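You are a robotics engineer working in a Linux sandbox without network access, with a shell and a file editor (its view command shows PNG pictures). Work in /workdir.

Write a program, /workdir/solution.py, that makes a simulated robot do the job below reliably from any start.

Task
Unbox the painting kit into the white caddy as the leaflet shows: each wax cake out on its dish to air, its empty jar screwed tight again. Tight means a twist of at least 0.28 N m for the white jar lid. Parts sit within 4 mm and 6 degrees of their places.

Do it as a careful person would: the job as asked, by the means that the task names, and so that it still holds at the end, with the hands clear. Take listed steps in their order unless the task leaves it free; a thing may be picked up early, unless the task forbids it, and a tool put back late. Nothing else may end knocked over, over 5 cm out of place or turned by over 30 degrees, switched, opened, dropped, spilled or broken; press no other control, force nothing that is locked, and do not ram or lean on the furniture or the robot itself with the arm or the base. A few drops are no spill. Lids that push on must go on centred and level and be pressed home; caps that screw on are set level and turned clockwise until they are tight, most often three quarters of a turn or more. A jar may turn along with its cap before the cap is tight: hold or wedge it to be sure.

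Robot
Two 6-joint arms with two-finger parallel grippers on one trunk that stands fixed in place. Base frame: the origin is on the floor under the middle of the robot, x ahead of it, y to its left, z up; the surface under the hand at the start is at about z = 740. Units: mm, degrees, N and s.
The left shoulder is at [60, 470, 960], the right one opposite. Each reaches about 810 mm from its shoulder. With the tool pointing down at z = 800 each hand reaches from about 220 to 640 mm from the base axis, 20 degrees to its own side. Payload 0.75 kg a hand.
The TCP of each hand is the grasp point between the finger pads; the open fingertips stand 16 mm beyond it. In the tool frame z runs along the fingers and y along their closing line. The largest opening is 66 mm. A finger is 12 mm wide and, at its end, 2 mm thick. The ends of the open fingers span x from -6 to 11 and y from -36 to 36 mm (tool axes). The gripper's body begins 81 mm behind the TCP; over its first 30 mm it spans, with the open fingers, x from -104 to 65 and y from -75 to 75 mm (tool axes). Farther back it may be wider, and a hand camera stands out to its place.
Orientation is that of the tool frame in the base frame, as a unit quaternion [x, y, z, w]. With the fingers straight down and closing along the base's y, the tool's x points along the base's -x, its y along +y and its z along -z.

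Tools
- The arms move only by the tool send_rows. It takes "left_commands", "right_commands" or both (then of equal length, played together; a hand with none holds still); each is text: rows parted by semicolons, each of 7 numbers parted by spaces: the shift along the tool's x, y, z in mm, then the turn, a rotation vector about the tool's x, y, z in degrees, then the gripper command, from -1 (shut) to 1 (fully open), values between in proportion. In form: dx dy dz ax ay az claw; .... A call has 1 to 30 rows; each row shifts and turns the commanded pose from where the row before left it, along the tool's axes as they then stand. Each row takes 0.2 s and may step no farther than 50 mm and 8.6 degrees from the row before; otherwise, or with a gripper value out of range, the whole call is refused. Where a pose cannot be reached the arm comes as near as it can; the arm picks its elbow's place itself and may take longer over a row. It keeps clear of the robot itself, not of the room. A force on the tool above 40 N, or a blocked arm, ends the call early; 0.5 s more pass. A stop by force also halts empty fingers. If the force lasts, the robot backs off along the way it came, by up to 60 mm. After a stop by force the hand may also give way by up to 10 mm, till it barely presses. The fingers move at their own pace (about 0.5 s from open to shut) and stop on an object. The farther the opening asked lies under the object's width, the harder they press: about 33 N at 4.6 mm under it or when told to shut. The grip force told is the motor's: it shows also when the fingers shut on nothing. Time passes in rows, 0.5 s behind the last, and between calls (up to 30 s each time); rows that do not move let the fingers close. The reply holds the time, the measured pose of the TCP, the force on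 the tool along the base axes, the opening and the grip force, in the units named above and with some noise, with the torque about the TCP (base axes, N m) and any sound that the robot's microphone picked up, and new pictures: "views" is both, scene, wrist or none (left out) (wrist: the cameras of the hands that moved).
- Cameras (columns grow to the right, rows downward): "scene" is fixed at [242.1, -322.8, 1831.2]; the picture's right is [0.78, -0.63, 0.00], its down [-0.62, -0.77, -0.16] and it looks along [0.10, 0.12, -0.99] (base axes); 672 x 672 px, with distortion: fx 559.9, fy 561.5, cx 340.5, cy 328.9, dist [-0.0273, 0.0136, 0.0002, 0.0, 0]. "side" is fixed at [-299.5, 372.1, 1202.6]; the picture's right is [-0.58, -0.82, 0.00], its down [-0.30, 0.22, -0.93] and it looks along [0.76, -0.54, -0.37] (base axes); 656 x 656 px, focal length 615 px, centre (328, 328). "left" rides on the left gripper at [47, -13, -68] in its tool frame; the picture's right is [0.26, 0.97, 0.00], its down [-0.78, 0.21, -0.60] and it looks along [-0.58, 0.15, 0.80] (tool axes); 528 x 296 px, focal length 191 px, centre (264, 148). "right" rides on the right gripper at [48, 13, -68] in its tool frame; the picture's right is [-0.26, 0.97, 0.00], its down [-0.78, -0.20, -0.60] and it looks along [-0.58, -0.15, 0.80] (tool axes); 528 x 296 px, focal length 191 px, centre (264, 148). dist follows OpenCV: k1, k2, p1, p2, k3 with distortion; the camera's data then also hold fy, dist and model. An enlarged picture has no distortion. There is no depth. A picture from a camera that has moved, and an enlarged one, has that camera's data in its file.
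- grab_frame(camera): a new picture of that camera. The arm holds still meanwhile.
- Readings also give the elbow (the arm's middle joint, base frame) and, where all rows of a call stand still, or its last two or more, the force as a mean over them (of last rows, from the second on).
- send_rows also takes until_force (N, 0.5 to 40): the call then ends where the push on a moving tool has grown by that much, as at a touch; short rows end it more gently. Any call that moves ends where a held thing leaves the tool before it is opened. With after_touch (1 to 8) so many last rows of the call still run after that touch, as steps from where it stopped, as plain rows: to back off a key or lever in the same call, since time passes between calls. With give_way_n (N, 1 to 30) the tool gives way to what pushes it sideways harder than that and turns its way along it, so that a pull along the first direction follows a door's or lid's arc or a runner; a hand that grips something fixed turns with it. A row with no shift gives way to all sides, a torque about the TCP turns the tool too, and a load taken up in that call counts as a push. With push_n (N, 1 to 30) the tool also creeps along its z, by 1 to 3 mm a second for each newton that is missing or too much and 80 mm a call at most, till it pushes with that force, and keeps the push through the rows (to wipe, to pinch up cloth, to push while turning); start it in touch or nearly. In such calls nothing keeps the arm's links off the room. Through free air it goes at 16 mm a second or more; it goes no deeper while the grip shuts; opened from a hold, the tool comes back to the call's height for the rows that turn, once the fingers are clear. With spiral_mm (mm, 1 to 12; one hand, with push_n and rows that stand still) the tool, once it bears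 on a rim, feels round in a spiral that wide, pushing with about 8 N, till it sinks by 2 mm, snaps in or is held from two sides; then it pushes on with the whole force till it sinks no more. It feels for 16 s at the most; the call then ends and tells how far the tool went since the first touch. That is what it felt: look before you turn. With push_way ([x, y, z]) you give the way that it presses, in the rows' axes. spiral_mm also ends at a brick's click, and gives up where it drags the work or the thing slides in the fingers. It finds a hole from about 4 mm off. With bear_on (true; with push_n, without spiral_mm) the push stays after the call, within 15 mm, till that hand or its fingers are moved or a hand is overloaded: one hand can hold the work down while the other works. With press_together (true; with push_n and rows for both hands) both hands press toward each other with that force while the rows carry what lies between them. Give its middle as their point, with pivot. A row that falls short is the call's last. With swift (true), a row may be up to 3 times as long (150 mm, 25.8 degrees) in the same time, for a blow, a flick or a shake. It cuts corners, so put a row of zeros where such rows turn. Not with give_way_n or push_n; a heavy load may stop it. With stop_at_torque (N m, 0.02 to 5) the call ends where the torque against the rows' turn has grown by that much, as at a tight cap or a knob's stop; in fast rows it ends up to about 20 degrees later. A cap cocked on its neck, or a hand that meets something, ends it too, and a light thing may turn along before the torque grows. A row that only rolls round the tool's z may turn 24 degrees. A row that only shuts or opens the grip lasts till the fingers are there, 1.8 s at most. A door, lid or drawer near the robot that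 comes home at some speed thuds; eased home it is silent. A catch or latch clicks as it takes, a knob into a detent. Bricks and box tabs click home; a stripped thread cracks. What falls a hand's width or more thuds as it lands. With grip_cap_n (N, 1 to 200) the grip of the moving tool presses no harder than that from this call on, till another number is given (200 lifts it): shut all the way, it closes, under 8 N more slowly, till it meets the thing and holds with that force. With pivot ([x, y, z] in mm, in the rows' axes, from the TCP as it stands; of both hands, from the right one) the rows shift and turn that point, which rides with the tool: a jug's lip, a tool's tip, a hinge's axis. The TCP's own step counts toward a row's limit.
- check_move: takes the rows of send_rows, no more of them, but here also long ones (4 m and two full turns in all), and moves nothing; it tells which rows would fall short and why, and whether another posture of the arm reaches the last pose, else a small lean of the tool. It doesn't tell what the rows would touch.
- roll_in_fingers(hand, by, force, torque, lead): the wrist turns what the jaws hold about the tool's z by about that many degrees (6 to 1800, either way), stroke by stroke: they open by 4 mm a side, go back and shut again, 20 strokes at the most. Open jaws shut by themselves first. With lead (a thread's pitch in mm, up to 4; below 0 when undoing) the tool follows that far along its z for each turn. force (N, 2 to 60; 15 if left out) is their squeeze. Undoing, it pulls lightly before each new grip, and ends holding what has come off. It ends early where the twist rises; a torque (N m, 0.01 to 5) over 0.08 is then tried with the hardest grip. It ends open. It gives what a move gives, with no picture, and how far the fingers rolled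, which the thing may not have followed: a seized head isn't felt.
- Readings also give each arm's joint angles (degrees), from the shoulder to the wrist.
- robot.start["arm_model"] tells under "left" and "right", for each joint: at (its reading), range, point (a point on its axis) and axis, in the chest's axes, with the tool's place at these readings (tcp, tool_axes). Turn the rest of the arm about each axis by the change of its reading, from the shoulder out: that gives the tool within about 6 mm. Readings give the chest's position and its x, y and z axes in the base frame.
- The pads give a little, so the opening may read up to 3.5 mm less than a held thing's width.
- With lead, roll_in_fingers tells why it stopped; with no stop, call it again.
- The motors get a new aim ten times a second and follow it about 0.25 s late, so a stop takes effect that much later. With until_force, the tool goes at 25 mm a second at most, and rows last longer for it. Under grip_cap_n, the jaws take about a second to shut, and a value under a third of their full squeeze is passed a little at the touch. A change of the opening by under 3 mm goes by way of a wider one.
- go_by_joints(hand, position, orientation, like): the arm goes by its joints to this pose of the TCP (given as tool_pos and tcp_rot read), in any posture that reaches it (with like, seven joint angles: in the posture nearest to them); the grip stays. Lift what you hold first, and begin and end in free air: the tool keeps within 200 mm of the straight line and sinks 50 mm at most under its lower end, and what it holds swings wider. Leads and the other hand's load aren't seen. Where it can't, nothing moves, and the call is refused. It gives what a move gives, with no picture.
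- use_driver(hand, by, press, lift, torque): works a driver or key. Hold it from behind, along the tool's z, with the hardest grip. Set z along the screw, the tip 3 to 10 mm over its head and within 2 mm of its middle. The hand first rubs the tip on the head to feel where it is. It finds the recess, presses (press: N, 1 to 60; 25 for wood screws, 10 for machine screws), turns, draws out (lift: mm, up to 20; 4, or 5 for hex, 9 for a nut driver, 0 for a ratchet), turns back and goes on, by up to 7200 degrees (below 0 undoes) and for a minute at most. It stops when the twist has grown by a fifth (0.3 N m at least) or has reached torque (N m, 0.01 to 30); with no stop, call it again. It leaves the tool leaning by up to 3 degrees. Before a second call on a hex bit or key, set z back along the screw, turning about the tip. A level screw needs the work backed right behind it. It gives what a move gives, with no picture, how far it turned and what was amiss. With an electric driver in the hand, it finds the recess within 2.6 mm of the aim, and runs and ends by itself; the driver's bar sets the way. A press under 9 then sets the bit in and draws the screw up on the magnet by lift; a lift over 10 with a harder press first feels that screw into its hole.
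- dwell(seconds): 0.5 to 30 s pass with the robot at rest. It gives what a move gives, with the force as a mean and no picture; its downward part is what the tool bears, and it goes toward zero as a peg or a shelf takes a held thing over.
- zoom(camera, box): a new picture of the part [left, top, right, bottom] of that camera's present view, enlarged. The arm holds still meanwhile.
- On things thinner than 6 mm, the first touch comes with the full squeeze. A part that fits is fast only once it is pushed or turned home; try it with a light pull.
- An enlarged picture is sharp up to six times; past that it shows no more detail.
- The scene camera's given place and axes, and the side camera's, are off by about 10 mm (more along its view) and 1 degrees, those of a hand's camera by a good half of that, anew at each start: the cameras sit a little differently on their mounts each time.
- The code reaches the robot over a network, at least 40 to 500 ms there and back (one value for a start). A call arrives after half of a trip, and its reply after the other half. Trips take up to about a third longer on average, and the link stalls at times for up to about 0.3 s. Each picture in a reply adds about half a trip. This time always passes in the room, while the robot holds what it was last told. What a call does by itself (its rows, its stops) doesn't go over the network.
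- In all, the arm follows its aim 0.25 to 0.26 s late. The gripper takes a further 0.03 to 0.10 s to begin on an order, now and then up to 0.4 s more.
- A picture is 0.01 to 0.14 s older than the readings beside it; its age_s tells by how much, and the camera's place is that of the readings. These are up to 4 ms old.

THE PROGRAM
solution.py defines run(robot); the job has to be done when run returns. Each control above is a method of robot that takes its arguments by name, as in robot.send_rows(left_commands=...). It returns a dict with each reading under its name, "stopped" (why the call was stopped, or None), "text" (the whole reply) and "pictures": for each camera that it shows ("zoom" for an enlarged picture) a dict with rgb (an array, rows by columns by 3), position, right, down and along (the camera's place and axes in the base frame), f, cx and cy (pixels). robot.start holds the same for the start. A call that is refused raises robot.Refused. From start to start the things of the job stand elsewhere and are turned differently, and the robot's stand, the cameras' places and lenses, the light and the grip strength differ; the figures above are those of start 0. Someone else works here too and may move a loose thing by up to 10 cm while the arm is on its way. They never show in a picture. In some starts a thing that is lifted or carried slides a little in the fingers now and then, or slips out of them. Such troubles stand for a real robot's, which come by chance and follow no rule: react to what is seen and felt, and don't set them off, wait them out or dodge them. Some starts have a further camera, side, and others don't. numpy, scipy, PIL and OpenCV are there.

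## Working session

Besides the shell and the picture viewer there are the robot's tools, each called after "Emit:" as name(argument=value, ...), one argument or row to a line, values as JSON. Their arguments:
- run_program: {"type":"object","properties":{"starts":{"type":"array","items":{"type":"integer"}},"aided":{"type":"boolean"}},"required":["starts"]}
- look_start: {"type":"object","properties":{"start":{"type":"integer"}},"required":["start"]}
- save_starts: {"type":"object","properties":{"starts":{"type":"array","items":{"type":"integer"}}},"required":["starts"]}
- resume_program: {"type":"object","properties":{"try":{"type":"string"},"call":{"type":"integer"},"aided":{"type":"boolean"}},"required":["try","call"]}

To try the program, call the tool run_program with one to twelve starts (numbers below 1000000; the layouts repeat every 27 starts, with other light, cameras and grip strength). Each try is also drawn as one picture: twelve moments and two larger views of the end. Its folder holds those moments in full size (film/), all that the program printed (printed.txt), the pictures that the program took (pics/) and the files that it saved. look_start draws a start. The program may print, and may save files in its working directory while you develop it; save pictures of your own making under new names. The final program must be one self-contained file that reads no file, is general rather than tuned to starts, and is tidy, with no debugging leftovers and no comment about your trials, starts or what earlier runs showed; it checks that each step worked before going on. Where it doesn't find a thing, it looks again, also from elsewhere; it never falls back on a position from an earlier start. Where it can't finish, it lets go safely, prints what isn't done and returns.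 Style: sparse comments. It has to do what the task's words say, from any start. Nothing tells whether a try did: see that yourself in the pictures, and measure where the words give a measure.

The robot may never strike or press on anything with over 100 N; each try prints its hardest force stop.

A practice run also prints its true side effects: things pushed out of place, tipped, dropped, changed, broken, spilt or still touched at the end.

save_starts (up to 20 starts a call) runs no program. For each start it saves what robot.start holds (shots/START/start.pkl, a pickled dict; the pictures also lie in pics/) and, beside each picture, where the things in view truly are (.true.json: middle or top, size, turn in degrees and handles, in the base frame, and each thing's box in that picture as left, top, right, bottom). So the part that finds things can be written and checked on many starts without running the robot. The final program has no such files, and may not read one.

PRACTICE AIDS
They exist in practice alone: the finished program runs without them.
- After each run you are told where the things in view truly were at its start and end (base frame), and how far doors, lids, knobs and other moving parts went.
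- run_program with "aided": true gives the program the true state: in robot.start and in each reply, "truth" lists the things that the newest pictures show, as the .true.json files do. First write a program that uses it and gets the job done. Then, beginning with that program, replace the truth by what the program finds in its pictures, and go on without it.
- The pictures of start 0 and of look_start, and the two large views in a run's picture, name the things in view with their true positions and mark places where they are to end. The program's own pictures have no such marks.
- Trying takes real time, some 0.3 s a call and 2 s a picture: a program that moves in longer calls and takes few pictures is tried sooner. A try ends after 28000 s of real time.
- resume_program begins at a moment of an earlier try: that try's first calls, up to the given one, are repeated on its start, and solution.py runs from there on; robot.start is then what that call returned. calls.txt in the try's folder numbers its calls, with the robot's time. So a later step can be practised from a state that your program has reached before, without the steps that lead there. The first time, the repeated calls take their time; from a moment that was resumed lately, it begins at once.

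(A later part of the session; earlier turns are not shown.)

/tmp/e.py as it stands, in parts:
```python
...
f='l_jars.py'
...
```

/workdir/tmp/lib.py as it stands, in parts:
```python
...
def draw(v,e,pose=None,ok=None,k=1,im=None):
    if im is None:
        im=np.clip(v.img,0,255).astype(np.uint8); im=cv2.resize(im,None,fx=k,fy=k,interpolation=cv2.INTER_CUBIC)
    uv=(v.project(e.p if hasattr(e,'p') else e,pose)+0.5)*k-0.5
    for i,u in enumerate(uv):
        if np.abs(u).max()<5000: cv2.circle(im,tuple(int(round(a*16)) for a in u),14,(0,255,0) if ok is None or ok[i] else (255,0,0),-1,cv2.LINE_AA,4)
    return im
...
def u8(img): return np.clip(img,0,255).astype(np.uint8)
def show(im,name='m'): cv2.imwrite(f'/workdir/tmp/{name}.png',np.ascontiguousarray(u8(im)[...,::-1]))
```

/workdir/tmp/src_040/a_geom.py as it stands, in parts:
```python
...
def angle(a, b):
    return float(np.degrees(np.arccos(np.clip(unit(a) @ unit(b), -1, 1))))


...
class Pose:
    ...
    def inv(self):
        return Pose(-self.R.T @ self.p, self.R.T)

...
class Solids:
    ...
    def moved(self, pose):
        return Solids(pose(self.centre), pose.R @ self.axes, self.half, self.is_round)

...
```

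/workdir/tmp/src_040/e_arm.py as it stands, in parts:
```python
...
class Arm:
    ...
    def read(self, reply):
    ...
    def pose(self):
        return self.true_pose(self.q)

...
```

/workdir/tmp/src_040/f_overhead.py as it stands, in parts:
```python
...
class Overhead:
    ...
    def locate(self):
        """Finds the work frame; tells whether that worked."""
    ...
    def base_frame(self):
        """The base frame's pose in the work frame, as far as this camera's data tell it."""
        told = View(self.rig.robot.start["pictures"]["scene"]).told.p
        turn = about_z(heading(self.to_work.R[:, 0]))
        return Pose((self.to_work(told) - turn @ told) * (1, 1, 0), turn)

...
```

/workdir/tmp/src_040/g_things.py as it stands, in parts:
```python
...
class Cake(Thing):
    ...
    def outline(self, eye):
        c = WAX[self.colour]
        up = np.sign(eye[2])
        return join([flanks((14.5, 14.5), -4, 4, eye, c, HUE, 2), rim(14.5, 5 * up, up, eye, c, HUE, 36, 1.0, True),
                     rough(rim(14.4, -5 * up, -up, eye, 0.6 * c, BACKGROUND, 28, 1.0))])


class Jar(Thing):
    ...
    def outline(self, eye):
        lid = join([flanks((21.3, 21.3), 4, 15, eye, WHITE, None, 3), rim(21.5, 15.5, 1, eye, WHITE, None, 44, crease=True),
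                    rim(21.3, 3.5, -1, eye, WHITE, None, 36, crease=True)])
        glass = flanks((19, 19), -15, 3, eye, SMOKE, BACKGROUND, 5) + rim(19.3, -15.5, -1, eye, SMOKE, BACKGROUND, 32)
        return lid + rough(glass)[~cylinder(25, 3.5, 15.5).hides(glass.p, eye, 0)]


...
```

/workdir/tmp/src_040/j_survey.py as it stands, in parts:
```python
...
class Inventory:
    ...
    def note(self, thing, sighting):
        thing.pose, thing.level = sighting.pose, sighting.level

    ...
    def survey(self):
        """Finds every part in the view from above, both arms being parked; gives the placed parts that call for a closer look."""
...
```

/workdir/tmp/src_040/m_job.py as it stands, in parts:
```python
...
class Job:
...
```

Emit:
run_program(
  starts=[1000,226,228,231,232,233,235,238],
  aided=false,
)

```text
start 1000: the program ran to its end; ended at 1749 s after 735 calls; force stops 0; side effects: none; picture: runs/041_start1000/film.png
truly, at the start (base frame, mm): wax jar middle [289.0, 363.0, 758.0], turned 166.0 degrees; pink wax cake middle [315.0, 275.0, 758.0], turned -90.0 degrees; lilac sorting tray middle [400.0, 227.0, 761.0], turned -90.0 degrees; pink placing pen middle [377.0, -283.0, 778.0], turned 90.0 degrees; pink drill tube middle [261.0, -146.0, 776.0], turned -9.0 degrees; wax jar middle [320.0, 230.0, 767.0], turned 66.0 degrees; blue wax cake middle [315.0, 179.0, 758.0], turned -90.0 degrees; lilac sorting tray middle [480.0, 227.0, 761.0], turned -90.0 degrees; blue placing pen middle [377.0, -393.0, 778.0], turned 90.0 degrees; blue drill tube middle [552.0, -431.0, 776.0], turned -156.0 degrees; guarded tweezers middle [377.0, -337.0, 774.0], turned 90.0 degrees; white jar lid middle [289.0, 366.0, 769.0], turned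 166.0 degrees; white jar lid middle [320.0, 230.0, 778.0], turned 66.0 degrees; white desk caddy middle [420.0, -55.0, 775.0], turned -90.0 degrees; unboxing project board middle [395.0, -55.0, 744.0], turned -90.0 degrees; purple kit carton middle [395.0, 227.0, 759.0], turned -90.0 degrees
truly, at the end (base frame, mm): wax jar middle [359.0, 50.0, 771.0], turned 63.0 degrees; pink wax cake middle [359.0, -19.0, 766.0], turned 68.0 degrees; lilac sorting tray middle [418.0, -118.0, 768.0], turned 90.0 degrees; pink placing pen middle [486.0, -3.0, 817.0], turned -119.0 degrees; pink drill tube middle [485.0, 49.0, 803.0], turned 175.0 degrees; wax jar middle [359.0, -159.0, 771.0], turned 86.0 degrees; blue wax cake middle [359.0, -91.0, 766.0], turned 42.0 degrees; lilac sorting tray middle [418.0, 8.0, 768.0], turned 90.0 degrees; blue placing pen middle [486.0, -107.0, 817.0], turned -106.0 degrees; blue drill tube middle [486.0, -160.0, 803.0], turned 45.0 degrees; guarded tweezers middle [485.0, -55.0, 817.0], turned -91.0 degrees; white jar lid middle [359.0, 50.0, 782.0], turned 63.0 degrees; white jar lid middle [359.0, -159.0, 782.0], turned 86.0 degrees; purple kit carton middle [395.0, 227.0, 759.0], turned -90.0 degrees; upturned carton top middle [395.0, -337.0, 763.0], turned -90.0 degrees; unboxing project board middle [395.0, -55.0, 744.0], turned -90.0 degrees
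Trying again: something is in the way of the left hand
Trying again: the jar has moved
Trying again: the jar is not where it was thought to be
Trying again: the jar has moved
Trying again: the jar is not to be seen
Trying again: the jar is not to be seen
Trying again: the jar is not where it was thought to be
All parts are in the caddy, and both lids are tight.

start 226: the program ran to its end; ended at 748 s after 460 calls; force stops 0; side effects: none; picture: runs/041_start226/film.png
truly, at the start (base frame, mm): wax jar middle [357.0, 358.0, 759.0], turned 31.0 degrees; pink wax cake middle [315.0, 275.0, 758.0], turned -90.0 degrees; lilac sorting tray middle [458.0, 222.0, 761.0], turned -56.0 degrees; pink placing pen middle [377.0, -283.0, 778.0], turned 90.0 degrees; pink drill tube middle [583.0, -421.0, 767.0], turned -59.0 degrees; wax jar middle [273.0, -66.0, 763.0], turned 29.0 degrees; blue wax cake middle [315.0, 179.0, 758.0], turned -90.0 degrees; lilac sorting tray middle [574.0, 231.0, 754.0], turned 108.0 degrees; blue placing pen middle [377.0, -393.0, 778.0], turned 90.0 degrees; blue drill tube middle [290.0, -420.0, 780.0], turned -85.0 degrees; guarded tweezers middle [377.0, -337.0, 774.0], turned 90.0 degrees; white jar lid middle [357.0, 362.0, 770.0], turned 31.0 degrees; white jar lid middle [273.0, -66.0, 774.0], turned 29.0 degrees; upturned carton top middle [395.0, -337.0, 763.0], turned -90.0 degrees; white desk caddy middle [420.0, -55.0, 775.0], turned -90.0 degrees; unboxing project board middle [395.0, -55.0, 744.0], turned -90.0 degrees
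truly, at the end (base frame, mm): wax jar middle [359.0, 51.0, 771.0], turned 2.0 degrees; pink wax cake middle [359.0, -20.0, 766.0], turned 106.0 degrees; lilac sorting tray middle [419.0, 8.0, 768.0], turned 90.0 degrees; pink placing pen middle [485.0, -3.0, 817.0], turned -102.0 degrees; pink drill tube middle [485.0, 49.0, 803.0], turned -49.0 degrees; wax jar middle [358.0, -161.0, 771.0], turned -102.0 degrees; blue wax cake middle [360.0, -91.0, 766.0], turned 109.0 degrees; lilac sorting tray middle [419.0, -117.0, 768.0], turned 90.0 degrees; blue placing pen middle [485.0, -107.0, 817.0], turned -138.0 degrees; blue drill tube middle [485.0, -160.0, 803.0], turned 45.0 degrees; guarded tweezers middle [484.0, -56.0, 817.0], turned -90.0 degrees; white jar lid middle [359.0, 51.0, 782.0], turned 2.0 degrees; white jar lid middle [358.0, -161.0, 782.0], turned -102.0 degrees; purple kit carton middle [395.0, 227.0, 759.0], turned -90.0 degrees; upturned carton top middle [394.0, -340.0, 763.0], turned -90.0 degrees; unboxing project board middle [395.0, -55.0, 744.0], turned -90.0 degrees
All parts are in the caddy, and both lids are tight.

start 228: the program ran to its end; ended at 773 s after 495 calls; force stops 0; side effects: none; picture: runs/041_start228/film.png
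truly, at the start (base frame, mm): wax jar middle [667.0, 142.0, 760.0], turned 176.0 degrees; pink wax cake middle [414.0, 227.0, 758.0], turned -86.0 degrees; lilac sorting tray middle [500.0, 177.0, 761.0], turned -90.0 degrees; pink placing pen middle [477.0, -333.0, 778.0], turned 90.0 degrees; pink drill tube middle [390.0, -201.0, 776.0], turned 119.0 degrees; wax jar middle [419.0, 189.0, 773.0], turned -176.0 degrees; blue wax cake middle [415.0, 129.0, 758.0], turned -90.0 degrees; lilac sorting tray middle [580.0, 177.0, 761.0], turned -90.0 degrees; blue placing pen middle [477.0, -443.0, 778.0], turned 90.0 degrees; blue drill tube middle [388.0, -397.0, 780.0], turned -176.0 degrees; guarded tweezers middle [477.0, -387.0, 774.0], turned 90.0 degrees; white jar lid middle [671.0, 142.0, 770.0], turned 176.0 degrees; white jar lid middle [422.0, 178.0, 775.0], turned -176.0 degrees; unboxing project board middle [495.0, -105.0, 744.0], turned -90.0 degrees; white desk caddy middle [520.0, -105.0, 775.0], turned -90.0 degrees; purple kit carton middle [495.0, 177.0, 759.0], turned -90.0 degrees
truly, at the end (base frame, mm): wax jar middle [459.0, 0.0, 771.0], turned -164.0 degrees; pink wax cake middle [460.0, -68.0, 766.0], turned -45.0 degrees; lilac sorting tray middle [519.0, -167.0, 768.0], turned 90.0 degrees; pink placing pen middle [584.0, -53.0, 817.0], turned -115.0 degrees; pink drill tube middle [584.0, 0.0, 803.0], turned -138.0 degrees; wax jar middle [459.0, -211.0, 771.0], turned 143.0 degrees; blue wax cake middle [459.0, -140.0, 766.0], turned -120.0 degrees; lilac sorting tray middle [520.0, -43.0, 768.0], turned -90.0 degrees; blue placing pen middle [585.0, -157.0, 817.0], turned -107.0 degrees; blue drill tube middle [586.0, -210.0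, 803.0], turned 40.0 degrees; guarded tweezers middle [584.0, -105.0, 817.0], turned -90.0 degrees; white jar lid middle [459.0, 0.0, 782.0], turned -164.0 degrees; white jar lid middle [459.0, -211.0, 782.0], turned 143.0 degrees
All parts are in the caddy, and both lids are tight.

start 231: the program ran to its end; ended at 872 s after 508 calls; force stops 0; side effects: none; picture: runs/041_start231/film.png
truly, at the start (base frame, mm): wax jar middle [308.0, 243.0, 767.0], turned -23.0 degrees; pink wax cake middle [316.0, 278.0, 758.0], turned -92.0 degrees; lilac sorting tray middle [400.0, 227.0, 761.0], turned -90.0 degrees; pink placing pen middle [377.0, -283.0, 778.0], turned 90.0 degrees; pink drill tube middle [570.0, -333.0, 767.0], turned -175.0 degrees; wax jar middle [565.0, 1.0, 760.0], turned -139.0 degrees; blue wax cake middle [315.0, 179.0, 758.0], turned -90.0 degrees; lilac sorting tray middle [491.0, 238.0, 761.0], turned 77.0 degrees; blue placing pen middle [377.0, -393.0, 778.0], turned 90.0 degrees; blue drill tube middle [592.0, -248.0, 752.0], turned 91.0 degrees; guarded tweezers middle [377.0, -337.0, 774.0], turned 90.0 degrees; white jar lid middle [308.0, 243.0, 778.0], turned -23.0 degrees; white jar lid middle [570.0, 1.0, 770.0], turned -139.0 degrees; upturned carton top middle [395.0, -337.0, 763.0], turned -90.0 degrees; white desk caddy middle [420.0, -55.0, 775.0], turned -90.0 degrees; unboxing project board middle [395.0, -55.0, 744.0], turned -90.0 degrees
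truly, at the end (base frame, mm): wax jar middle [359.0, 51.0, 771.0], turned -90.0 degrees; pink wax cake middle [359.0, -18.0, 766.0], turned -4.0 degrees; lilac sorting tray middle [419.0, -118.0, 768.0], turned -89.0 degrees; pink placing pen middle [485.0, -3.0, 817.0], turned -114.0 degrees; pink drill tube middle [486.0, 50.0, 803.0], turned 117.0 degrees; wax jar middle [359.0, -159.0, 771.0], turned -132.0 degrees; blue wax cake middle [359.0, -91.0, 766.0], turned 160.0 degrees; lilac sorting tray middle [419.0, 7.0, 768.0], turned 90.0 degrees; blue placing pen middle [485.0, -107.0, 817.0], turned -129.0 degrees; blue drill tube middle [485.0, -159.0, 803.0], turned -159.0 degrees; guarded tweezers middle [486.0, -54.0, 817.0], turned -90.0 degrees; white jar lid middle [359.0, 51.0, 782.0], turned -90.0 degrees; white jar lid middle [359.0, -159.0, 782.0], turned -132.0 degrees; purple kit carton middle [395.0, 227.0, 759.0], turned -90.0 degrees; upturned carton top middle [395.0, -340.0, 763.0], turned -90.0 degrees; unboxing project board middle [395.0, -55.0, 744.0], turned -90.0 degrees
Trying again: the lilac tray is not to be seen
Trying again: the blue tube is not where it was thought to be
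All parts are in the caddy, and both lids are tight.

start 232: the program ran to its end; ended at 753 s after 475 calls; force stops 0; side effects: none; picture: runs/041_start232/film.png
truly, at the start (base frame, mm): wax jar middle [323.0, 369.0, 754.0], turned 159.0 degrees; pink wax cake middle [315.0, 275.0, 758.0], turned -90.0 degrees; lilac sorting tray middle [390.0, 192.0, 761.0], turned 103.0 degrees; pink placing pen middle [377.0, -283.0, 778.0], turned 90.0 degrees; pink drill tube middle [280.0, -292.0, 780.0], turned 60.0 degrees; wax jar middle [469.0, 269.0, 767.0], turned 115.0 degrees; blue wax cake middle [315.0, 179.0, 758.0], turned -90.0 degrees; lilac sorting tray middle [570.0, 251.0, 754.0], turned -77.0 degrees; blue placing pen middle [377.0, -393.0, 778.0], turned 90.0 degrees; blue drill tube middle [580.0, -288.0, 760.0], turned 97.0 degrees; guarded tweezers middle [377.0, -337.0, 774.0], turned 90.0 degrees; white jar lid middle [323.0, 369.0, 765.0], turned 158.0 degrees; white jar lid middle [469.0, 269.0, 778.0], turned 115.0 degrees; white desk caddy middle [420.0, -55.0, 775.0], turned -90.0 degrees; unboxing project board middle [395.0, -55.0, 744.0], turned -90.0 degrees; upturned carton top middle [395.0, -337.0, 763.0], turned -90.0 degrees
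truly, at the end (base frame, mm): wax jar middle [359.0, -159.0, 771.0], turned 20.0 degrees; pink wax cake middle [360.0, -20.0, 766.0], turned -174.0 degrees; lilac sorting tray middle [420.0, 6.0, 768.0], turned -90.0 degrees; pink placing pen middle [485.0, -4.0, 817.0], turned -112.0 degrees; pink drill tube middle [485.0, 50.0, 803.0], turned -58.0 degrees; wax jar middle [360.0, 50.0, 771.0], turned 110.0 degrees; blue wax cake middle [359.0, -90.0, 766.0], turned 57.0 degrees; lilac sorting tray middle [418.0, -118.0, 768.0], turned 90.0 degrees; blue placing pen middle [485.0, -107.0, 817.0], turned -142.0 degrees; blue drill tube middle [484.0, -161.0, 803.0], turned 88.0 degrees; guarded tweezers middle [486.0, -56.0, 817.0], turned -89.0 degrees; white jar lid middle [359.0, -159.0, 782.0], turned 20.0 degrees; white jar lid middle [360.0, 50.0, 782.0], turned 110.0 degrees; purple kit carton middle [395.0, 227.0, 759.0], turned -90.0 degrees; upturned carton top middle [395.0, -338.0, 763.0], turned -90.0 degrees; unboxing project board middle [395.0, -55.0, 744.0], turned -90.0 degrees
Trying again: the lilac tray is not where it was thought to be
Trying again: the lilac tray is not where it was thought to be
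Trying again: the blue tube has moved
All parts are in the caddy, and both lids are tight.

start 233: the program ran to its end; ended at 627 s after 439 calls; force stops 0; side effects: none; picture: runs/041_start233/film.png
truly, at the start (base frame, mm): wax jar middle [480.0, 158.0, 767.0], turned -82.0 degrees; pink wax cake middle [312.0, 272.0, 758.0], turned -86.0 degrees; lilac sorting tray middle [400.0, 227.0, 761.0], turned -90.0 degrees; pink placing pen middle [377.0, -283.0, 778.0], turned 90.0 degrees; pink drill tube middle [312.0, -250.0, 780.0], turned -3.0 degrees; wax jar middle [334.0, 297.0, 773.0], turned -146.0 degrees; blue wax cake middle [315.0, 179.0, 758.0], turned -90.0 degrees; lilac sorting tray middle [488.0, 242.0, 761.0], turned -80.0 degrees; blue placing pen middle [377.0, -393.0, 778.0], turned 90.0 degrees; blue drill tube middle [543.0, -104.0, 776.0], turned -126.0 degrees; guarded tweezers middle [377.0, -337.0, 774.0], turned 90.0 degrees; white jar lid middle [480.0, 158.0, 778.0], turned -82.0 degrees; white jar lid middle [344.0, 292.0, 775.0], turned -146.0 degrees; white desk caddy middle [420.0, -55.0, 775.0], turned -90.0 degrees; unboxing project board middle [395.0, -55.0, 744.0], turned -90.0 degrees; purple kit carton middle [395.0, 227.0, 759.0], turned -90.0 degrees
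truly, at the end (base frame, mm): wax jar middle [359.0, 50.0, 771.0], turned -124.0 degrees; pink wax cake middle [360.0, -20.0, 766.0], turned 178.0 degrees; lilac sorting tray middle [420.0, -116.0, 768.0], turned 90.0 degrees; pink placing pen middle [485.0, -3.0, 817.0], turned -113.0 degrees; pink drill tube middle [485.0, 50.0, 803.0], turned 146.0 degrees; wax jar middle [359.0, -160.0, 771.0], turned 132.0 degrees; blue wax cake middle [361.0, -93.0, 766.0], turned 156.0 degrees; lilac sorting tray middle [419.0, 7.0, 768.0], turned -90.0 degrees; blue placing pen middle [485.0, -107.0, 817.0], turned -128.0 degrees; blue drill tube middle [485.0, -160.0, 803.0], turned 167.0 degrees; guarded tweezers middle [485.0, -56.0, 817.0], turned -90.0 degrees; white jar lid middle [359.0, 50.0, 782.0], turned -124.0 degrees; white jar lid middle [359.0, -160.0, 782.0], turned 132.0 degrees; purple kit carton middle [395.0, 227.0, 759.0], turned -90.0 degrees; upturned carton top middle [395.0, -337.0, 763.0], turned -90.0 degrees; unboxing project board middle [395.0, -55.0, 744.0], turned -90.0 degrees
All parts are in the caddy, and both lids are tight.

start 235: the program ran to its end; ended at 591 s after 416 calls; force stops 0; side effects: none; picture: runs/041_start235/film.png
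truly, at the start (base frame, mm): wax jar middle [282.0, 358.0, 759.0], turned -106.0 degrees; pink wax cake middle [315.0, 275.0, 758.0], turned -90.0 degrees; lilac sorting tray middle [407.0, 191.0, 761.0], turned 93.0 degrees; pink placing pen middle [377.0, -283.0, 778.0], turned 90.0 degrees; pink drill tube middle [287.0, -389.0, 780.0], turned -87.0 degrees; wax jar middle [286.0, -58.0, 763.0], turned 121.0 degrees; blue wax cake middle [315.0, 179.0, 758.0], turned -90.0 degrees; lilac sorting tray middle [480.0, 227.0, 761.0], turned -90.0 degrees; blue placing pen middle [377.0, -393.0, 778.0], turned 90.0 degrees; blue drill tube middle [308.0, -245.0, 780.0], turned -52.0 degrees; guarded tweezers middle [377.0, -337.0, 774.0], turned 90.0 degrees; white jar lid middle [282.0, 362.0, 770.0], turned -106.0 degrees; white jar lid middle [286.0, -58.0, 774.0], turned 121.0 degrees; purple kit carton middle [395.0, 227.0, 759.0], turned -90.0 degrees; white desk caddy middle [420.0, -55.0, 775.0], turned -90.0 degrees; unboxing project board middle [395.0, -55.0, 744.0], turned -90.0 degrees
truly, at the end (base frame, mm): wax jar middle [359.0, 51.0, 771.0], turned 14.0 degrees; pink wax cake middle [359.0, -19.0, 766.0], turned 129.0 degrees; lilac sorting tray middle [420.0, -117.0, 768.0], turned -90.0 degrees; pink placing pen middle [485.0, -3.0, 817.0], turned -101.0 degrees; pink drill tube middle [485.0, 49.0, 803.0], turned 131.0 degrees; wax jar middle [359.0, -159.0, 771.0], turned 45.0 degrees; blue wax cake middle [360.0, -93.0, 766.0], turned 145.0 degrees; lilac sorting tray middle [419.0, 7.0, 768.0], turned -90.0 degrees; blue placing pen middle [486.0, -107.0, 817.0], turned -127.0 degrees; blue drill tube middle [485.0, -159.0, 803.0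], turned -151.0 degrees; guarded tweezers middle [486.0, -56.0, 817.0], turned -90.0 degrees; white jar lid middle [359.0, 51.0, 782.0], turned 14.0 degrees; white jar lid middle [359.0, -159.0, 782.0], turned 45.0 degrees; purple kit carton middle [395.0, 227.0, 759.0], turned -90.0 degrees; upturned carton top middle [395.0, -338.0, 763.0], turned -90.0 degrees; unboxing project board middle [395.0, -55.0, 744.0], turned -90.0 degrees
All parts are in the caddy, and both lids are tight.

start 238: the program ran to its end; ended at 893 s after 466 calls; force stops 0; side effects: none; picture: runs/041_start238/film.png
truly, at the start (base frame, mm): wax jar middle [490.0, 94.0, 767.0], turned 27.0 degrees; pink wax cake middle [365.0, 225.0, 758.0], turned -90.0 degrees; lilac sorting tray middle [359.0, 155.0, 761.0], turned 90.0 degrees; pink placing pen middle [427.0, -333.0, 778.0], turned 90.0 degrees; pink drill tube middle [597.0, -445.0, 776.0], turned 82.0 degrees; wax jar middle [324.0, 315.0, 754.0], turned 98.0 degrees; blue wax cake middle [363.0, 129.0, 762.0], turned -89.0 degrees; lilac sorting tray middle [505.0, 222.0, 761.0], turned -163.0 degrees; blue placing pen middle [427.0, -443.0, 778.0], turned 90.0 degrees; blue drill tube middle [546.0, -421.0, 780.0], turned 135.0 degrees; guarded tweezers middle [427.0, -387.0, 774.0], turned 90.0 degrees; white jar lid middle [490.0, 94.0, 778.0], turned 27.0 degrees; white jar lid middle [324.0, 315.0, 765.0], turned 98.0 degrees; purple kit carton middle [445.0, 177.0, 759.0], turned -90.0 degrees; white desk caddy middle [470.0, -105.0, 775.0], turned -90.0 degrees; unboxing project board middle [445.0, -105.0, 744.0], turned -90.0 degrees
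truly, at the end (base frame, mm): wax jar middle [409.0, -210.0, 771.0], turned 135.0 degrees; pink wax cake middle [409.0, -69.0, 766.0], turned 105.0 degrees; lilac sorting tray middle [470.0, -44.0, 768.0], turned -90.0 degrees; pink placing pen middle [535.0, -53.0, 817.0], turned -97.0 degrees; pink drill tube middle [535.0, 0.0, 803.0], turned 82.0 degrees; wax jar middle [410.0, 1.0, 771.0], turned -57.0 degrees; blue wax cake middle [408.0, -142.0, 766.0], turned -101.0 degrees; lilac sorting tray middle [470.0, -166.0, 768.0], turned 90.0 degrees; blue placing pen middle [534.0, -156.0, 817.0], turned -131.0 degrees; blue drill tube middle [535.0, -209.0, 803.0], turned -36.0 degrees; guarded tweezers middle [535.0, -104.0, 817.0], turned -90.0 degrees; white jar lid middle [409.0, -210.0, 782.0], turned 135.0 degrees; white jar lid middle [410.0, 1.0, 782.0], turned -57.0 degrees
Trying again: the blue wax cake is not where it was thought to be
All parts are in the caddy, and both lids are tight.
```

View /workdir/runs/041_start1000/film.png

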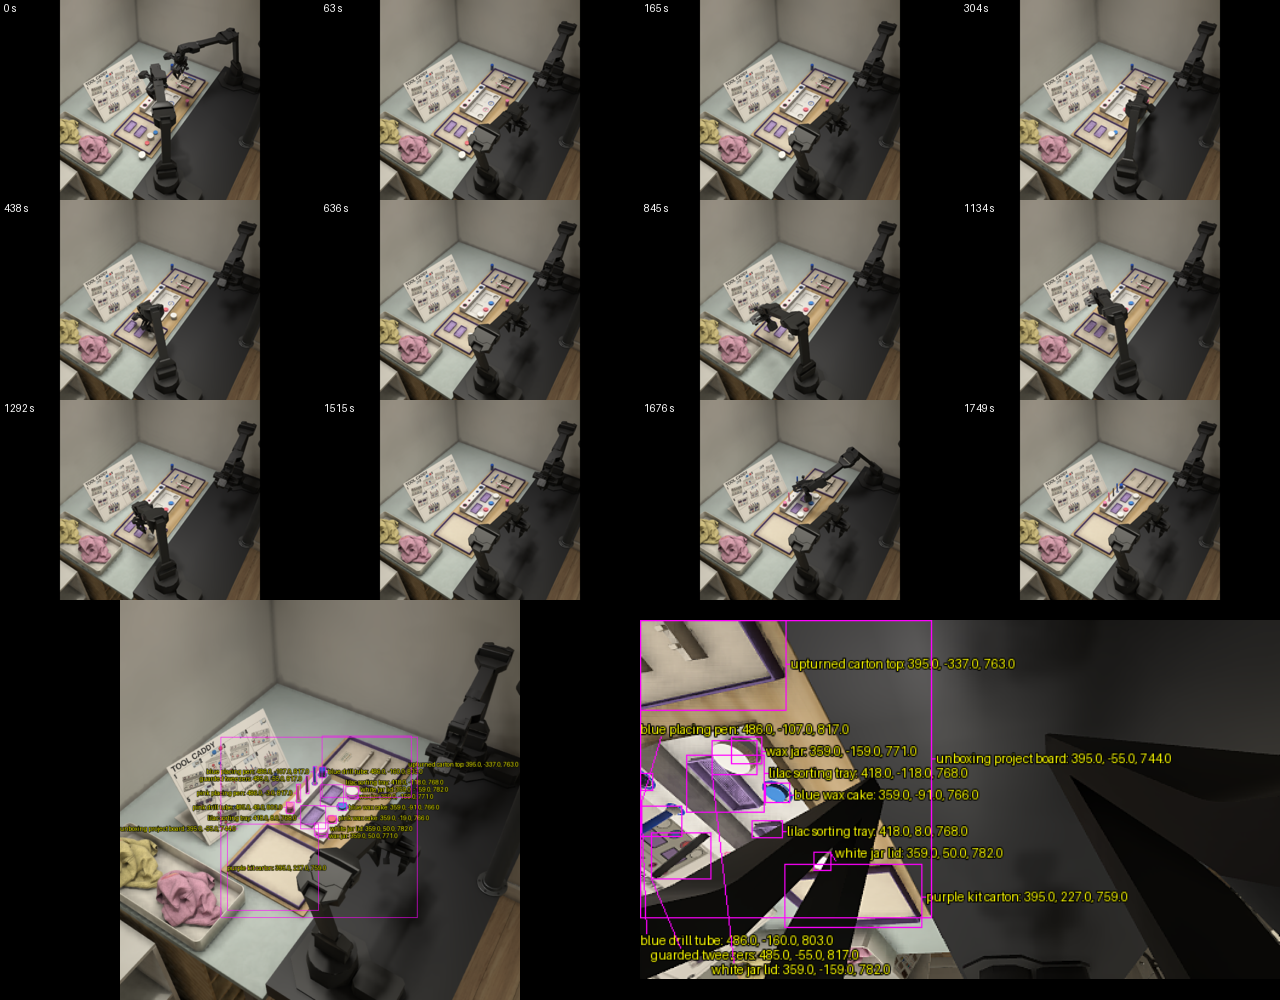

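```bash
cd /workdir; head -c 1500 runs/041_start1000/calls.txt; echo; wc runs/041_start1000/calls.txt; ls runs/041_start1000/pics | head -20; ls runs/041_start1000/pics | wc -l
```

```text
1 0.8 s go_by_joints
2 1.7 s go_by_joints
3 6.1 s send_rows
4 6.3 s grab_frame
5 7.9 s grab_frame
6 8.1 s zoom
7 8.4 s zoom
8 8.6 s zoom
9 8.8 s zoom
10 9.1 s zoom
11 9.3 s zoom
12 44.0 s send_rows
13 45.1 s send_rows
14 45.2 s zoom
15 46.3 s send_rows
16 46.5 s zoom
17 46.8 s grab_frame
18 50.2 s send_rows
19 50.4 s grab_frame
20 54.0 s send_rows
21 54.1 s grab_frame
22 55.7 s send_rows
23 56.7 s send_rows
24 59.0 s send_rows
25 63.0 s send_rows
26 63.2 s grab_frame
27 63.4 s zoom
28 63.7 s zoom
29 63.9 s zoom
30 64.1 s zoom
31 64.3 s zoom
32 64.6 s zoom
33 64.8 s zoom
34 65.0 s zoom
35 65.3 s zoom
36 95.5 s grab_frame
37 95.7 s zoom
38 96.0 s zoom
39 96.2 s zoom
40 96.4 s zoom
41 96.7 s zoom
42 96.9 s zoom
43 97.1 s zoom
44 97.3 s zoom
45 97.6 s zoom
46 131.7 s send_rows
47 131.8 s grab_frame
48 133.4 s send_rows
49 134.9 s send_rows
50 135.0 s grab_frame
51 137.0 s send_rows
52 139.2 s send_rows
53 146.0 s send_rows
54 149.6 s send_rows
55 149.7 s grab_frame
56 151.6 s send_rows
57 151.7 s grab_frame
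58 152.7 s send_rows
59 153.6 s send_rows
60 154.4 s send_rows
61 155.3 s send_rows
62 156.1 s send_rows
63 157.9 s send_rows
64 158.1 s grab_frame
65 164.5 s send_rows
66 164.6 s grab_frame
67 164.9 s zoom
68 165.1 s zoom
69 165.3 s zoom
70 165.6 s zoom
71 165.8 s zoom
72 166.0 s zoom
73 166.2 s zoom
74 166.5 s zoom
75 166.7 s zoom
76 203.4 s send_rows
77 204.7 s send_rows
78 204.8 s grab_frame
79 206.8 s send_rows
80 206.9 s grab_frame
81 214.6 s send_rows
82 215.9 s send_ro
  734  2936 15589 runs/041_start1000/calls.txt
000_left.json
000_left.png
000_right.json
000_right.png
000_scene.json
000_scene.png
000_side.json
000_side.png
005_scene.json
005_scene.png
006_scene.json
006_scene.png
007_zoom.json
007_zoom.png
008_zoom.json
008_zoom.png
009_zoom.json
009_zoom.png
010_zoom.json
010_zoom.png
658
```

```bash
cd /workdir && ls runs/041_start1000/pics/*.png | grep -v "zoom\|scene" | sed 's/.*pics.//' | tr '\n' ' ' | cut -c1-1500; cat tmp/mont.py; R=runs/041_start1000/pics; python3 tmp/mont.py 3 0.85 $R/006_scene.png $R/018_left.png $R/020_left.png $R/022_left.png $R/048_left.png $R/051_left.png $R/056_left.png $R/058_left.png $R/065_left.png
```

```text
000_left.png 000_right.png 000_side.png 019_left.png 022_left.png 024_left.png 053_left.png 056_left.png 063_left.png 065_left.png 073_left.png 088_left.png 090_left.png 099_right.png 101_right.png 106_left.png 111_left.png 121_left.png 126_right.png 143_left.png 145_left.png 152_left.png 166_right.png 172_right.png 179_right.png 182_right.png 187_right.png 202_left.png 204_left.png 206_left.png 209_left.png 214_left.png 219_left.png 221_left.png 227_left.png 241_left.png 245_left.png 250_left.png 252_left.png 266_left.png 281_left.png 283_left.png 286_left.png 313_left.png 315_left.png 317_left.png 319_left.png 325_right.png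 327_right.png 329_right.png 331_right.png 333_right.png 335_right.png 351_left.png 354_left.png 356_left.png 359_left.png 362_left.png 388_left.png 390_left.png 393_left.png 399_left.png 425_left.png 427_left.png 429_left.png 432_left.png 437_right.png 439_right.png 465_left.png 469_left.png 471_left.png 475_left.png 481_left.png 486_right.png 506_left.png 508_left.png 516_left.png 527_left.png 530_left.png 536_left.png 538_left.png 545_left.png 548_left.png 552_left.png 557_left.png 559_left.png 565_left.png 570_right.png 578_right.png 583_right.png 585_right.png 594_right.png 604_right.png 607_right.png 614_right.png 616_right.png 626_right.png 628_right.png 633_right.png 641_right.png 643_right.png 655_right.png 666_right.png 670_right.png 675_right.png 677_right.png 693_right.png 695_right.png 699_right.png 704_right.png 708_right.png 723_right.png 7
import sys,numpy as np,cv2
def mont(files,cols,out,scale=1.0,label=True):
    ims=[cv2.imread(f) if isinstance(f,str) else f[...,::-1].copy() for f in files]
    H=max(i.shape[0] for i in ims); W=max(i.shape[1] for i in ims)
    rows=(len(ims)+cols-1)//cols
    M=np.zeros((rows*H,cols*W,3),np.uint8)
    for k,i in enumerate(ims):
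        if label: cv2.putText(i,files[k].split('/')[-1][:-4] if isinstance(files[k],str) else str(k),(4,16),0,0.5,(0,255,255),1)
        M[k//cols*H:k//cols*H+i.shape[0],k%cols*W:k%cols*W+i.shape[1]]=i
    if scale!=1: M=cv2.resize(M,None,fx=scale,fy=scale,interpolation=cv2.INTER_AREA if scale<1 else cv2.INTER_CUBIC)
    cv2.imwrite(out,M)
if __name__=='__main__':
    mont(sys.argv[3:],int(sys.argv[1]),'/workdir/tmp/m.png',float(sys.argv[2]))[ WARN:0@0.028] global loadsave.cpp:275 findDecoder imread_('runs/041_start1000/pics/018_left.png'): can't open/read file: check file path/integrity
[ WARN:0@0.028] global loadsave.cpp:275 findDecoder imread_('runs/041_start1000/pics/020_left.png'): can't open/read file: check file path/integrity
[ WARN:0@0.034] global loadsave.cpp:275 findDecoder imread_('runs/041_start1000/pics/048_left.png'): can't open/read file: check file path/integrity
[ WARN:0@0.034] global loadsave.cpp:275 findDecoder imread_('runs/041_start1000/pics/051_left.png'): can't open/read file: check file path/integrity
[ WARN:0@0.040] global loadsave.cpp:275 findDecoder imread_('runs/041_start1000/pics/058_left.png'): can't open/read file: check file path/integrity
Traceback (most recent call last):
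  File "/workdir/tmp/mont.py", line 13, in <module>
    mont(sys.argv[3:],int(sys.argv[1]),'/workdir/tmp/m.png',float(sys.argv[2]))
    ~~~~^^^^^^^^^^^^^^^^^^^^^^^^^^^^^^^^^^^^^^^^^^^^^^^^^^^^^^^^^^^^^^^^^^^^^^^
  File "/workdir/tmp/mont.py", line 4, in mont
    H=max(i.shape[0] for i in ims); W=max(i.shape[1] for i in ims)
  File "/workdir/tmp/mont.py", line 4, in <genexpr>
    H=max(i.shape[0] for i in ims); W=max(i.shape[1] for i in ims)
          ^^^^^^^
AttributeError: 'NoneType' object has no attribute 'shape'
```

```bash
cd /workdir && R=runs/041_start1000/pics; python3 tmp/mont.py 3 0.9 $R/{019,022,024,053,056,063,065,073,088,090,106,111}_left.png && echo ok
```

```text
ok
```

View /workdir/tmp/m.png

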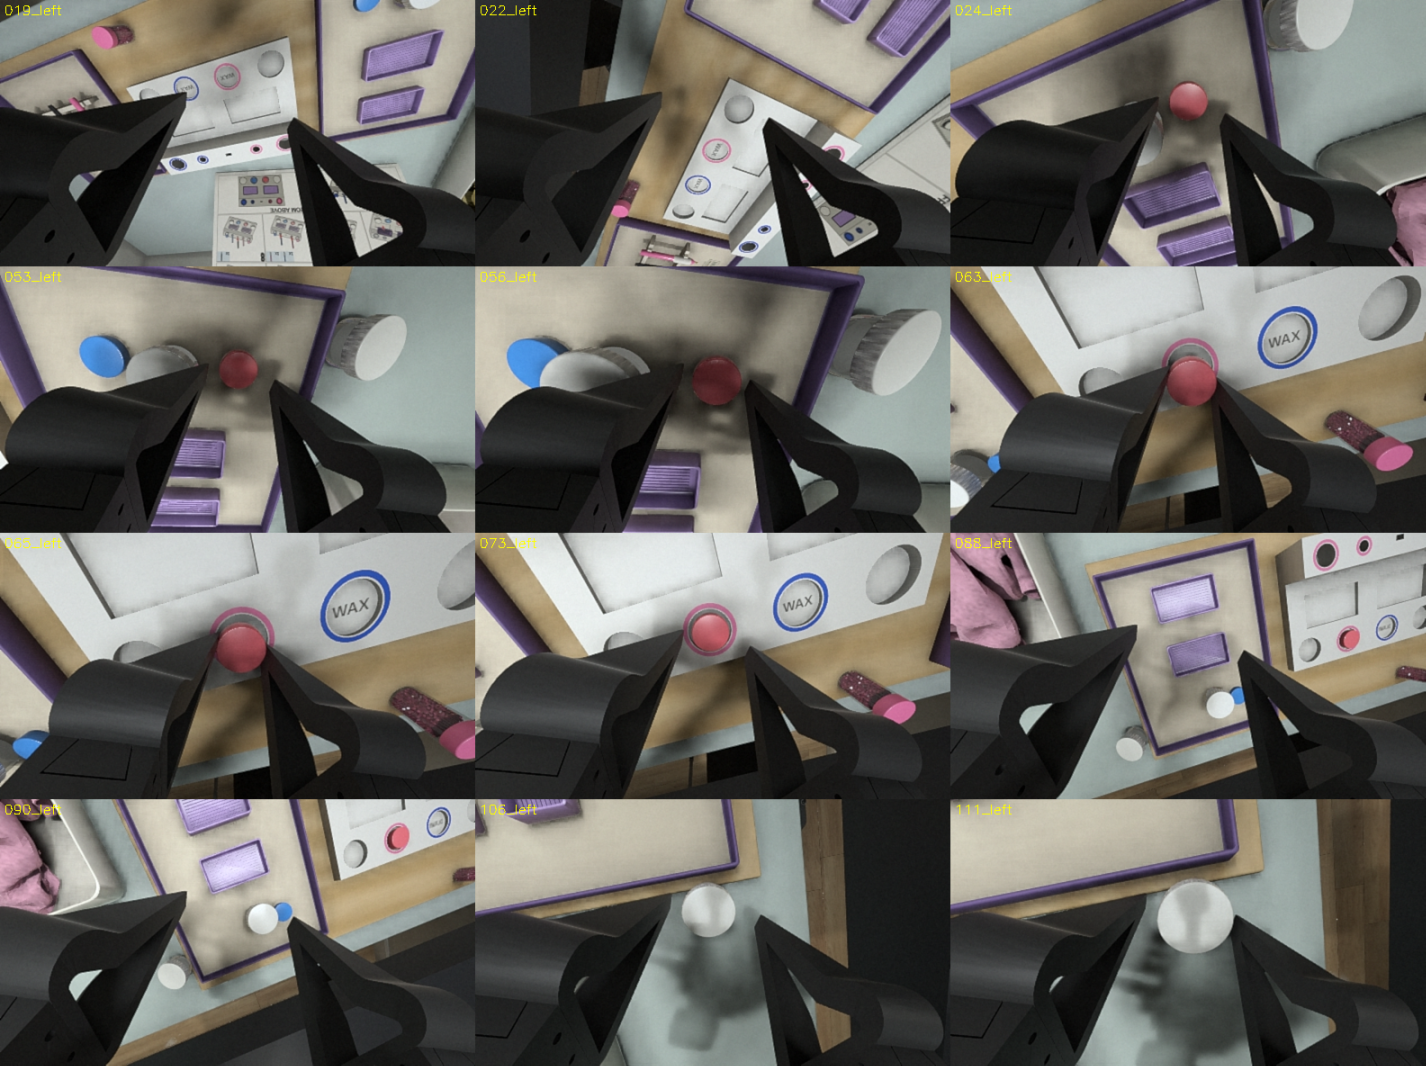

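```bash
cd /workdir && cat tmp/t74.py; cat runs/041_start1000/pics/007_zoom.json; echo; cat runs/041_start1000/pics/000_scene.json; echo; cat tmp/lib.py | head -60
```

```text
# first-survey benchmark on debug runs
exec(open('/workdir/tmp/t72.py').read().split("if __name__=='__main__' and sys")[0])
exec(open('/workdir/tmp/t2.py').read().split("\n",2)[2].split("def survey_truth")[0])
import time
for d in sys.argv[1:]:
    d=d.split('/')[-1]
    try: v,inv,k=survey_view(d,0)
    except Exception as e: continue
    if not k['truth']: continue
    C=caddy_of(int(d.split('start')[1])); T=true_things(k['truth'],C); inv.rig.from_base=Pose(-C)
    for t in inv.things: t.pose=None; t.level=True
    inv.planner.foreign=None; inv.overhead.mosaic=lambda **k: v; inv.overhead.refine=lambda v:None
    Q={}; note=inv.note
    def n2(th,s): Q[th]=s.quality; note(th,s)
    inv.note=n2
    t0=time.time(); inv.survey(); out=[]
    for th in inv.things:
        c=[t for t in T if t.name==th.name]
        if th.pose is None: out.append(th.name+' MISSING'); continue
        if not c: out.append(f'{th.name} unlisted q{Q[th]:.2f} {th.pose.p.round()}'); continue
        t=min(c,key=lambda t:norm(t.pose.p-th.pose.p)); tilt=angle(th.pose.R[:,2],Z)
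        if norm(th.pose.p-t.pose.p)>3 or abs(tilt-t.t['tilt'])>5 or Q[th]<0.68: out.append(f"{th.name} q{Q[th]:.2f} d{np.round(th.pose.p-t.pose.p)} tilt {tilt:.0f}/{t.t['tilt']}")
    print(d,'L%d'%(int(d.split('start')[1])%27),f'{time.time()-t0:.0f}s','; '.join(out),flush=True)
{"position": [-244.7, 1033.7, 2138.0], "right": [-0.8525, -0.5227, 0.0], "down": [-0.3758, 0.613, -0.695], "along": [0.3632, -0.5925, -0.719], "f": 3024.5, "cx": 903.0, "cy": 479.7, "age_s": 0.082}
{"position": [-244.7, 1033.7, 2138.0], "right": [-0.8525, -0.5227, 0.0], "down": [-0.3758, 0.613, -0.695], "along": [0.3632, -0.5925, -0.719], "f": 882.1, "cx": 340.5, "cy": 328.9, "fy": 884.6, "dist": [-0.0273, 0.0136, 0.0002, 0.0, 0], "model": "radial", "age_s": 0.095}
import glob,pickle
src=''.join(open(f).read() for f in sorted(glob.glob('/workdir/src/[a-y]_*.py')))
exec(compile(src,'/workdir/tmp/all.py','exec'),globals())
open('/workdir/tmp/all.py','w').write(src)
import sys; sys.path.insert(0,'/workdir/tmp')
from mont import mont
np.set_printoptions(suppress=True,linewidth=200,precision=2)
def draw(v,e,pose=None,ok=None,k=1,im=None):
    if im is None:
        im=np.clip(v.img,0,255).astype(np.uint8); im=cv2.resize(im,None,fx=k,fy=k,interpolation=cv2.INTER_CUBIC)
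    uv=(v.project(e.p if hasattr(e,'p') else e,pose)+0.5)*k-0.5
    for i,u in enumerate(uv):
        if np.abs(u).max()<5000: cv2.circle(im,tuple(int(round(a*16)) for a in u),14,(0,255,0) if ok is None or ok[i] else (255,0,0),-1,cv2.LINE_AA,4)
    return im
def caddy_of(s):
    from truth import truth
    C=np.array([t for t in truth(s%27) if 'tweez' in t['name']][0]['centre'])+[43,282,0]; C=np.round((C-[20,-5,0])/50)*50+[20,-5,0]; C[2]=0
    return C
def mosaic_of(d):
    K=pickle.load(open(d+'/keep.pkl','rb')); R=K['pose'][1]
    v=View(dict(rgb=K['img'],f=K['f'],cx=K['c'][0]+.5,cy=K['c'][1]+.5,position=K['pose'][0],right=R[:,0],down=R[:,1],along=R[:,2])); v.hidden=K['hidden'].astype(np.float32)
    return v
def u8(img): return np.clip(img,0,255).astype(np.uint8)
def show(im,name='m'): cv2.imwrite(f'/workdir/tmp/{name}.png',np.ascontiguousarray(u8(im)[...,::-1]))
```

```bash
cd /workdir && cat > tmp/t80.py <<'EOF'
# replay the first survey of a plain run from its saved pictures
exec(open('/workdir/tmp/lib.py').read())
import json,time
def load(f):
    j=json.load(open(f[:-4]+'.json')); j['rgb']=cv2.imread(f)[...,::-1].copy(); return j
class Fake:
    class Refused(Exception): pass
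    def __init__(s,d):
        s.files=[f for f in sorted(glob.glob(d+'/pics/*.png')) if not f.split('/')[-1].startswith('000')]
        s.start=pickle.load(open('/workdir/shots/0/start.pkl','rb')); s.start['pictures']['scene']=load(d+'/pics/000_scene.png')
    def grab_frame(s,camera): return {'pictures':{camera:load(s.files.pop(0))}}
    def zoom(s,camera,box): return {'pictures':{'zoom':load(s.files.pop(0))}}
def first(d):
    job=Job(Fake(d)); inv=job.stock; inv.overhead.locate(); Q={}; note=inv.note; V={}
    def n2(th,s): Q[th]=s.quality; note(th,s)
    inv.note=n2; m=inv.overhead.mosaic
    def mo(**k): V['v']=m(**k); return V['v']
    inv.overhead.mosaic=mo
    inv.survey(); job.rig.from_base=inv.overhead.base_frame()
    return job,V['v'],Q
if __name__=='__main__' and sys.argv[1:]:
    job,v,Q=first('/workdir/runs/'+sys.argv[1]); im=u8(v.img).copy()
    for t in job.stock.things:
        print(t.name,t.pose and (job.rig.from_base.inv()(t.pose.p).round(),round(angle(t.pose.R[:,2],Z)),round(Q[t],2)))
        if t.pose: draw(v,t.outline(t.pose.inv()(v.pose.p)).moved(t.pose),im=im)
    show(cv2.resize(im,None,fx=0.7,fy=0.7,interpolation=cv2.INTER_AREA))
EOF
python3 tmp/t80.py 041_start1000
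```

```text
pink wax cake (array([316., 271., 758.]), 0, np.float64(0.66))
blue wax cake None
jar (array([290., 360., 760.]), 15, np.float64(0.82))
jar (array([534., 396., 761.]), 83, np.float64(0.59))
lilac tray (array([481., 221., 761.]), 0, np.float64(0.91))
lilac tray (array([401., 222., 761.]), 0, np.float64(0.9))
pink tube (array([ 258., -149.,  776.]), 0, np.float64(0.89))
blue tube (array([ 545., -437.,  776.]), 0, np.float64(0.92))
pink pen (array([ 372., -288.,  777.]), 90, np.float64(0.78))
blue pen (array([ 371., -398.,  777.]), 90, np.float64(0.82))
tweezers (array([ 372., -342.,  773.]), 90, np.float64(0.98))
```

View /workdir/tmp/m.png

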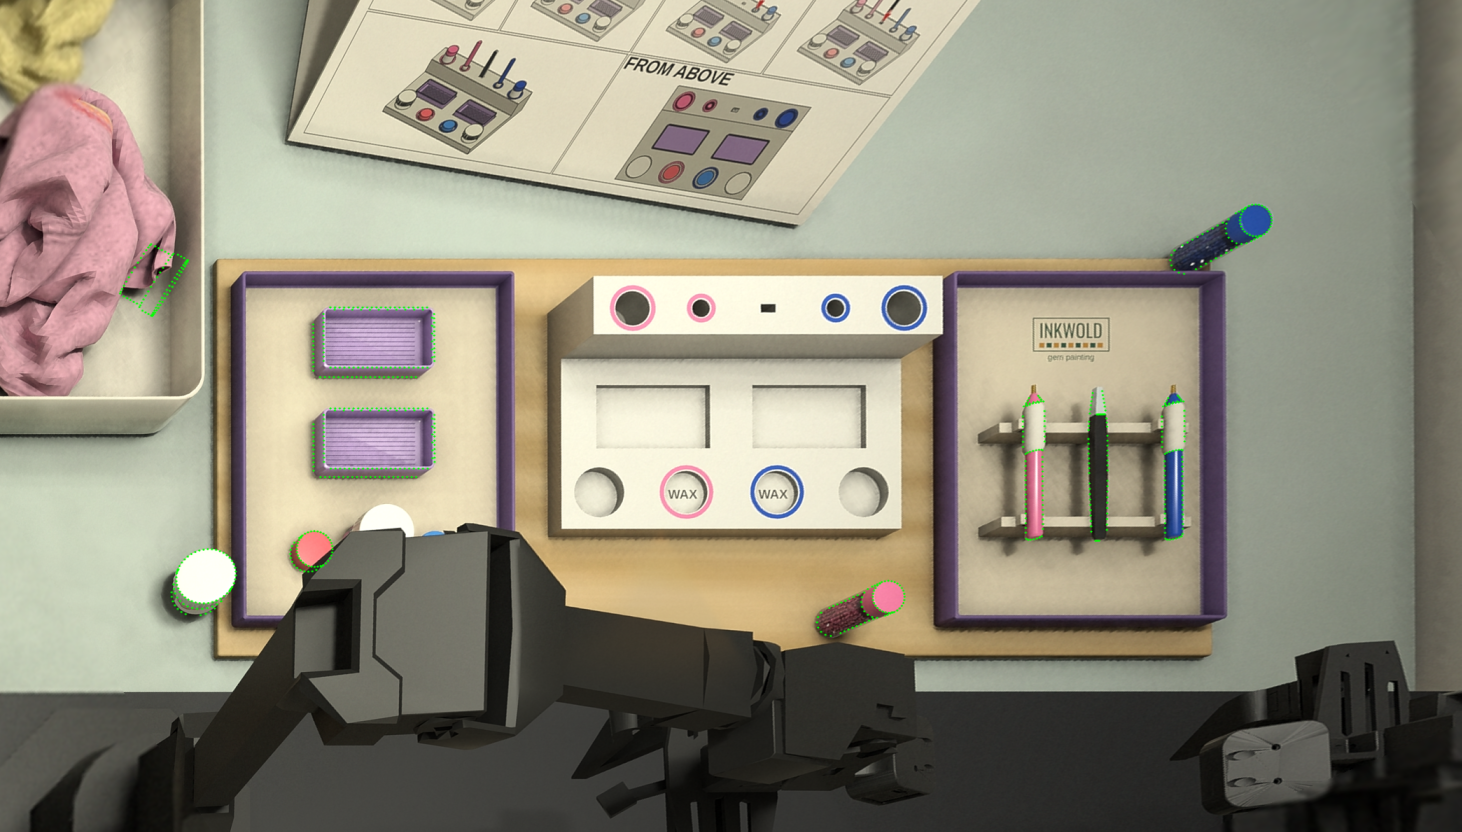

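```bash
cd /workdir && python3 tmp/t80.py 040_start225; cp tmp/m.png tmp/m225.png; ls runs/040_start225/pics/*.png | grep -v "zoom\|scene" | sed 's/.*pics.//;s/.png//' | head -30 | tr '\n' ' '; ls runs/040_start225/pics/*scene.png | sed 's/.*pics.//;s/.png//' | tr '\n' ' '; echo; python3 tmp/t80.py 040_start218 | grep tray;  python3 tmp/t80.py 041_start231 | grep "tray\|tube"; python3 tmp/t80.py 041_start232 | grep "tray\|tube"
```

```text
pink wax cake (array([307., 262., 758.]), 0, np.float64(0.97))
blue wax cake (array([299., 168., 758.]), 0, np.float64(0.86))
jar (array([566., 238., 759.]), 15, np.float64(0.88))
jar (array([328., 170., 774.]), 82, np.float64(0.86))
lilac tray (array([471., 216., 761.]), 0, np.float64(0.98))
lilac tray (array([360., 263., 761.]), 0, np.float64(0.87))
pink tube (array([ 584., -324.,  767.]), 0, np.float64(0.9))
blue tube (array([ 569., -438.,  767.]), 0, np.float64(0.9))
pink pen (array([ 375., -295.,  777.]), 90, np.float64(0.97))
blue pen (array([ 376., -405.,  777.]), 90, np.float64(0.98))
tweezers (array([ 376., -349.,  774.]), 90, np.float64(0.93))
000_left 000_right 000_side 020_left 023_left 025_left 029_left 036_left 038_left 044_left 047_left 053_left 060_left 062_left 071_left 088_right 090_right 094_left 098_left 104_left 110_right 129_left 132_left 141_left 144_left 147_left 168_left 171_left 178_left 183_right 000_scene 005_scene 006_scene 074_scene 158_scene 212_scene 294_scene 355_scene 373_scene 410_scene 428_scene 473_scene 
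lilac tray (array([496., 236., 761.]), 0, np.float64(0.97))
lilac tray (array([419., 162., 761.]), 0, np.float64(0.88))
lilac tray (array([487., 223., 761.]), 0, np.float64(0.94))
lilac tray (array([396., 212., 761.]), 0, np.float64(0.93))
pink tube (array([ 569., -347.,  767.]), 0, np.float64(0.96))
blue tube (array([ 589., -263.,  756.]), 98, np.float64(0.74))
lilac tray (array([399., 208., 766.]), 8, np.float64(0.67))
lilac tray (array([575., 266., 748.]), 0, np.float64(0.61))
pink tube (array([ 280., -273.,  780.]), 0, np.float64(0.9))
blue tube (array([ 580., -272.,  760.]), 110, np.float64(0.7))
```

```bash
cd /workdir && R=runs/040_start225/pics; python3 tmp/mont.py 3 0.9 $R/{025,029,047,053,060,062,094,098,141,144,147,168}_left.png && echo ok; grep -n "" runs/040_start225/calls.txt | sed -n '120,140p' | cut -d: -f2 | tr '\n' ';'
```

```text
ok
120 202.0 s grab_frame;121 207.9 s send_rows;122 208.1 s grab_frame;123 209.7 s send_rows;124 212.4 s send_rows;125 212.5 s grab_frame;126 213.6 s send_rows;127 214.5 s send_rows;128 216.0 s send_rows;129 218.7 s send_rows;130 219.5 s go_by_joints;131 220.4 s go_by_joints;132 221.4 s send_rows;133 223.7 s send_rows;134 230.0 s send_rows;135 230.2 s grab_frame;136 230.4 s zoom;137 230.7 s zoom;138 230.9 s zoom;139 231.1 s zoom;140 231.4 s zoom;
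```

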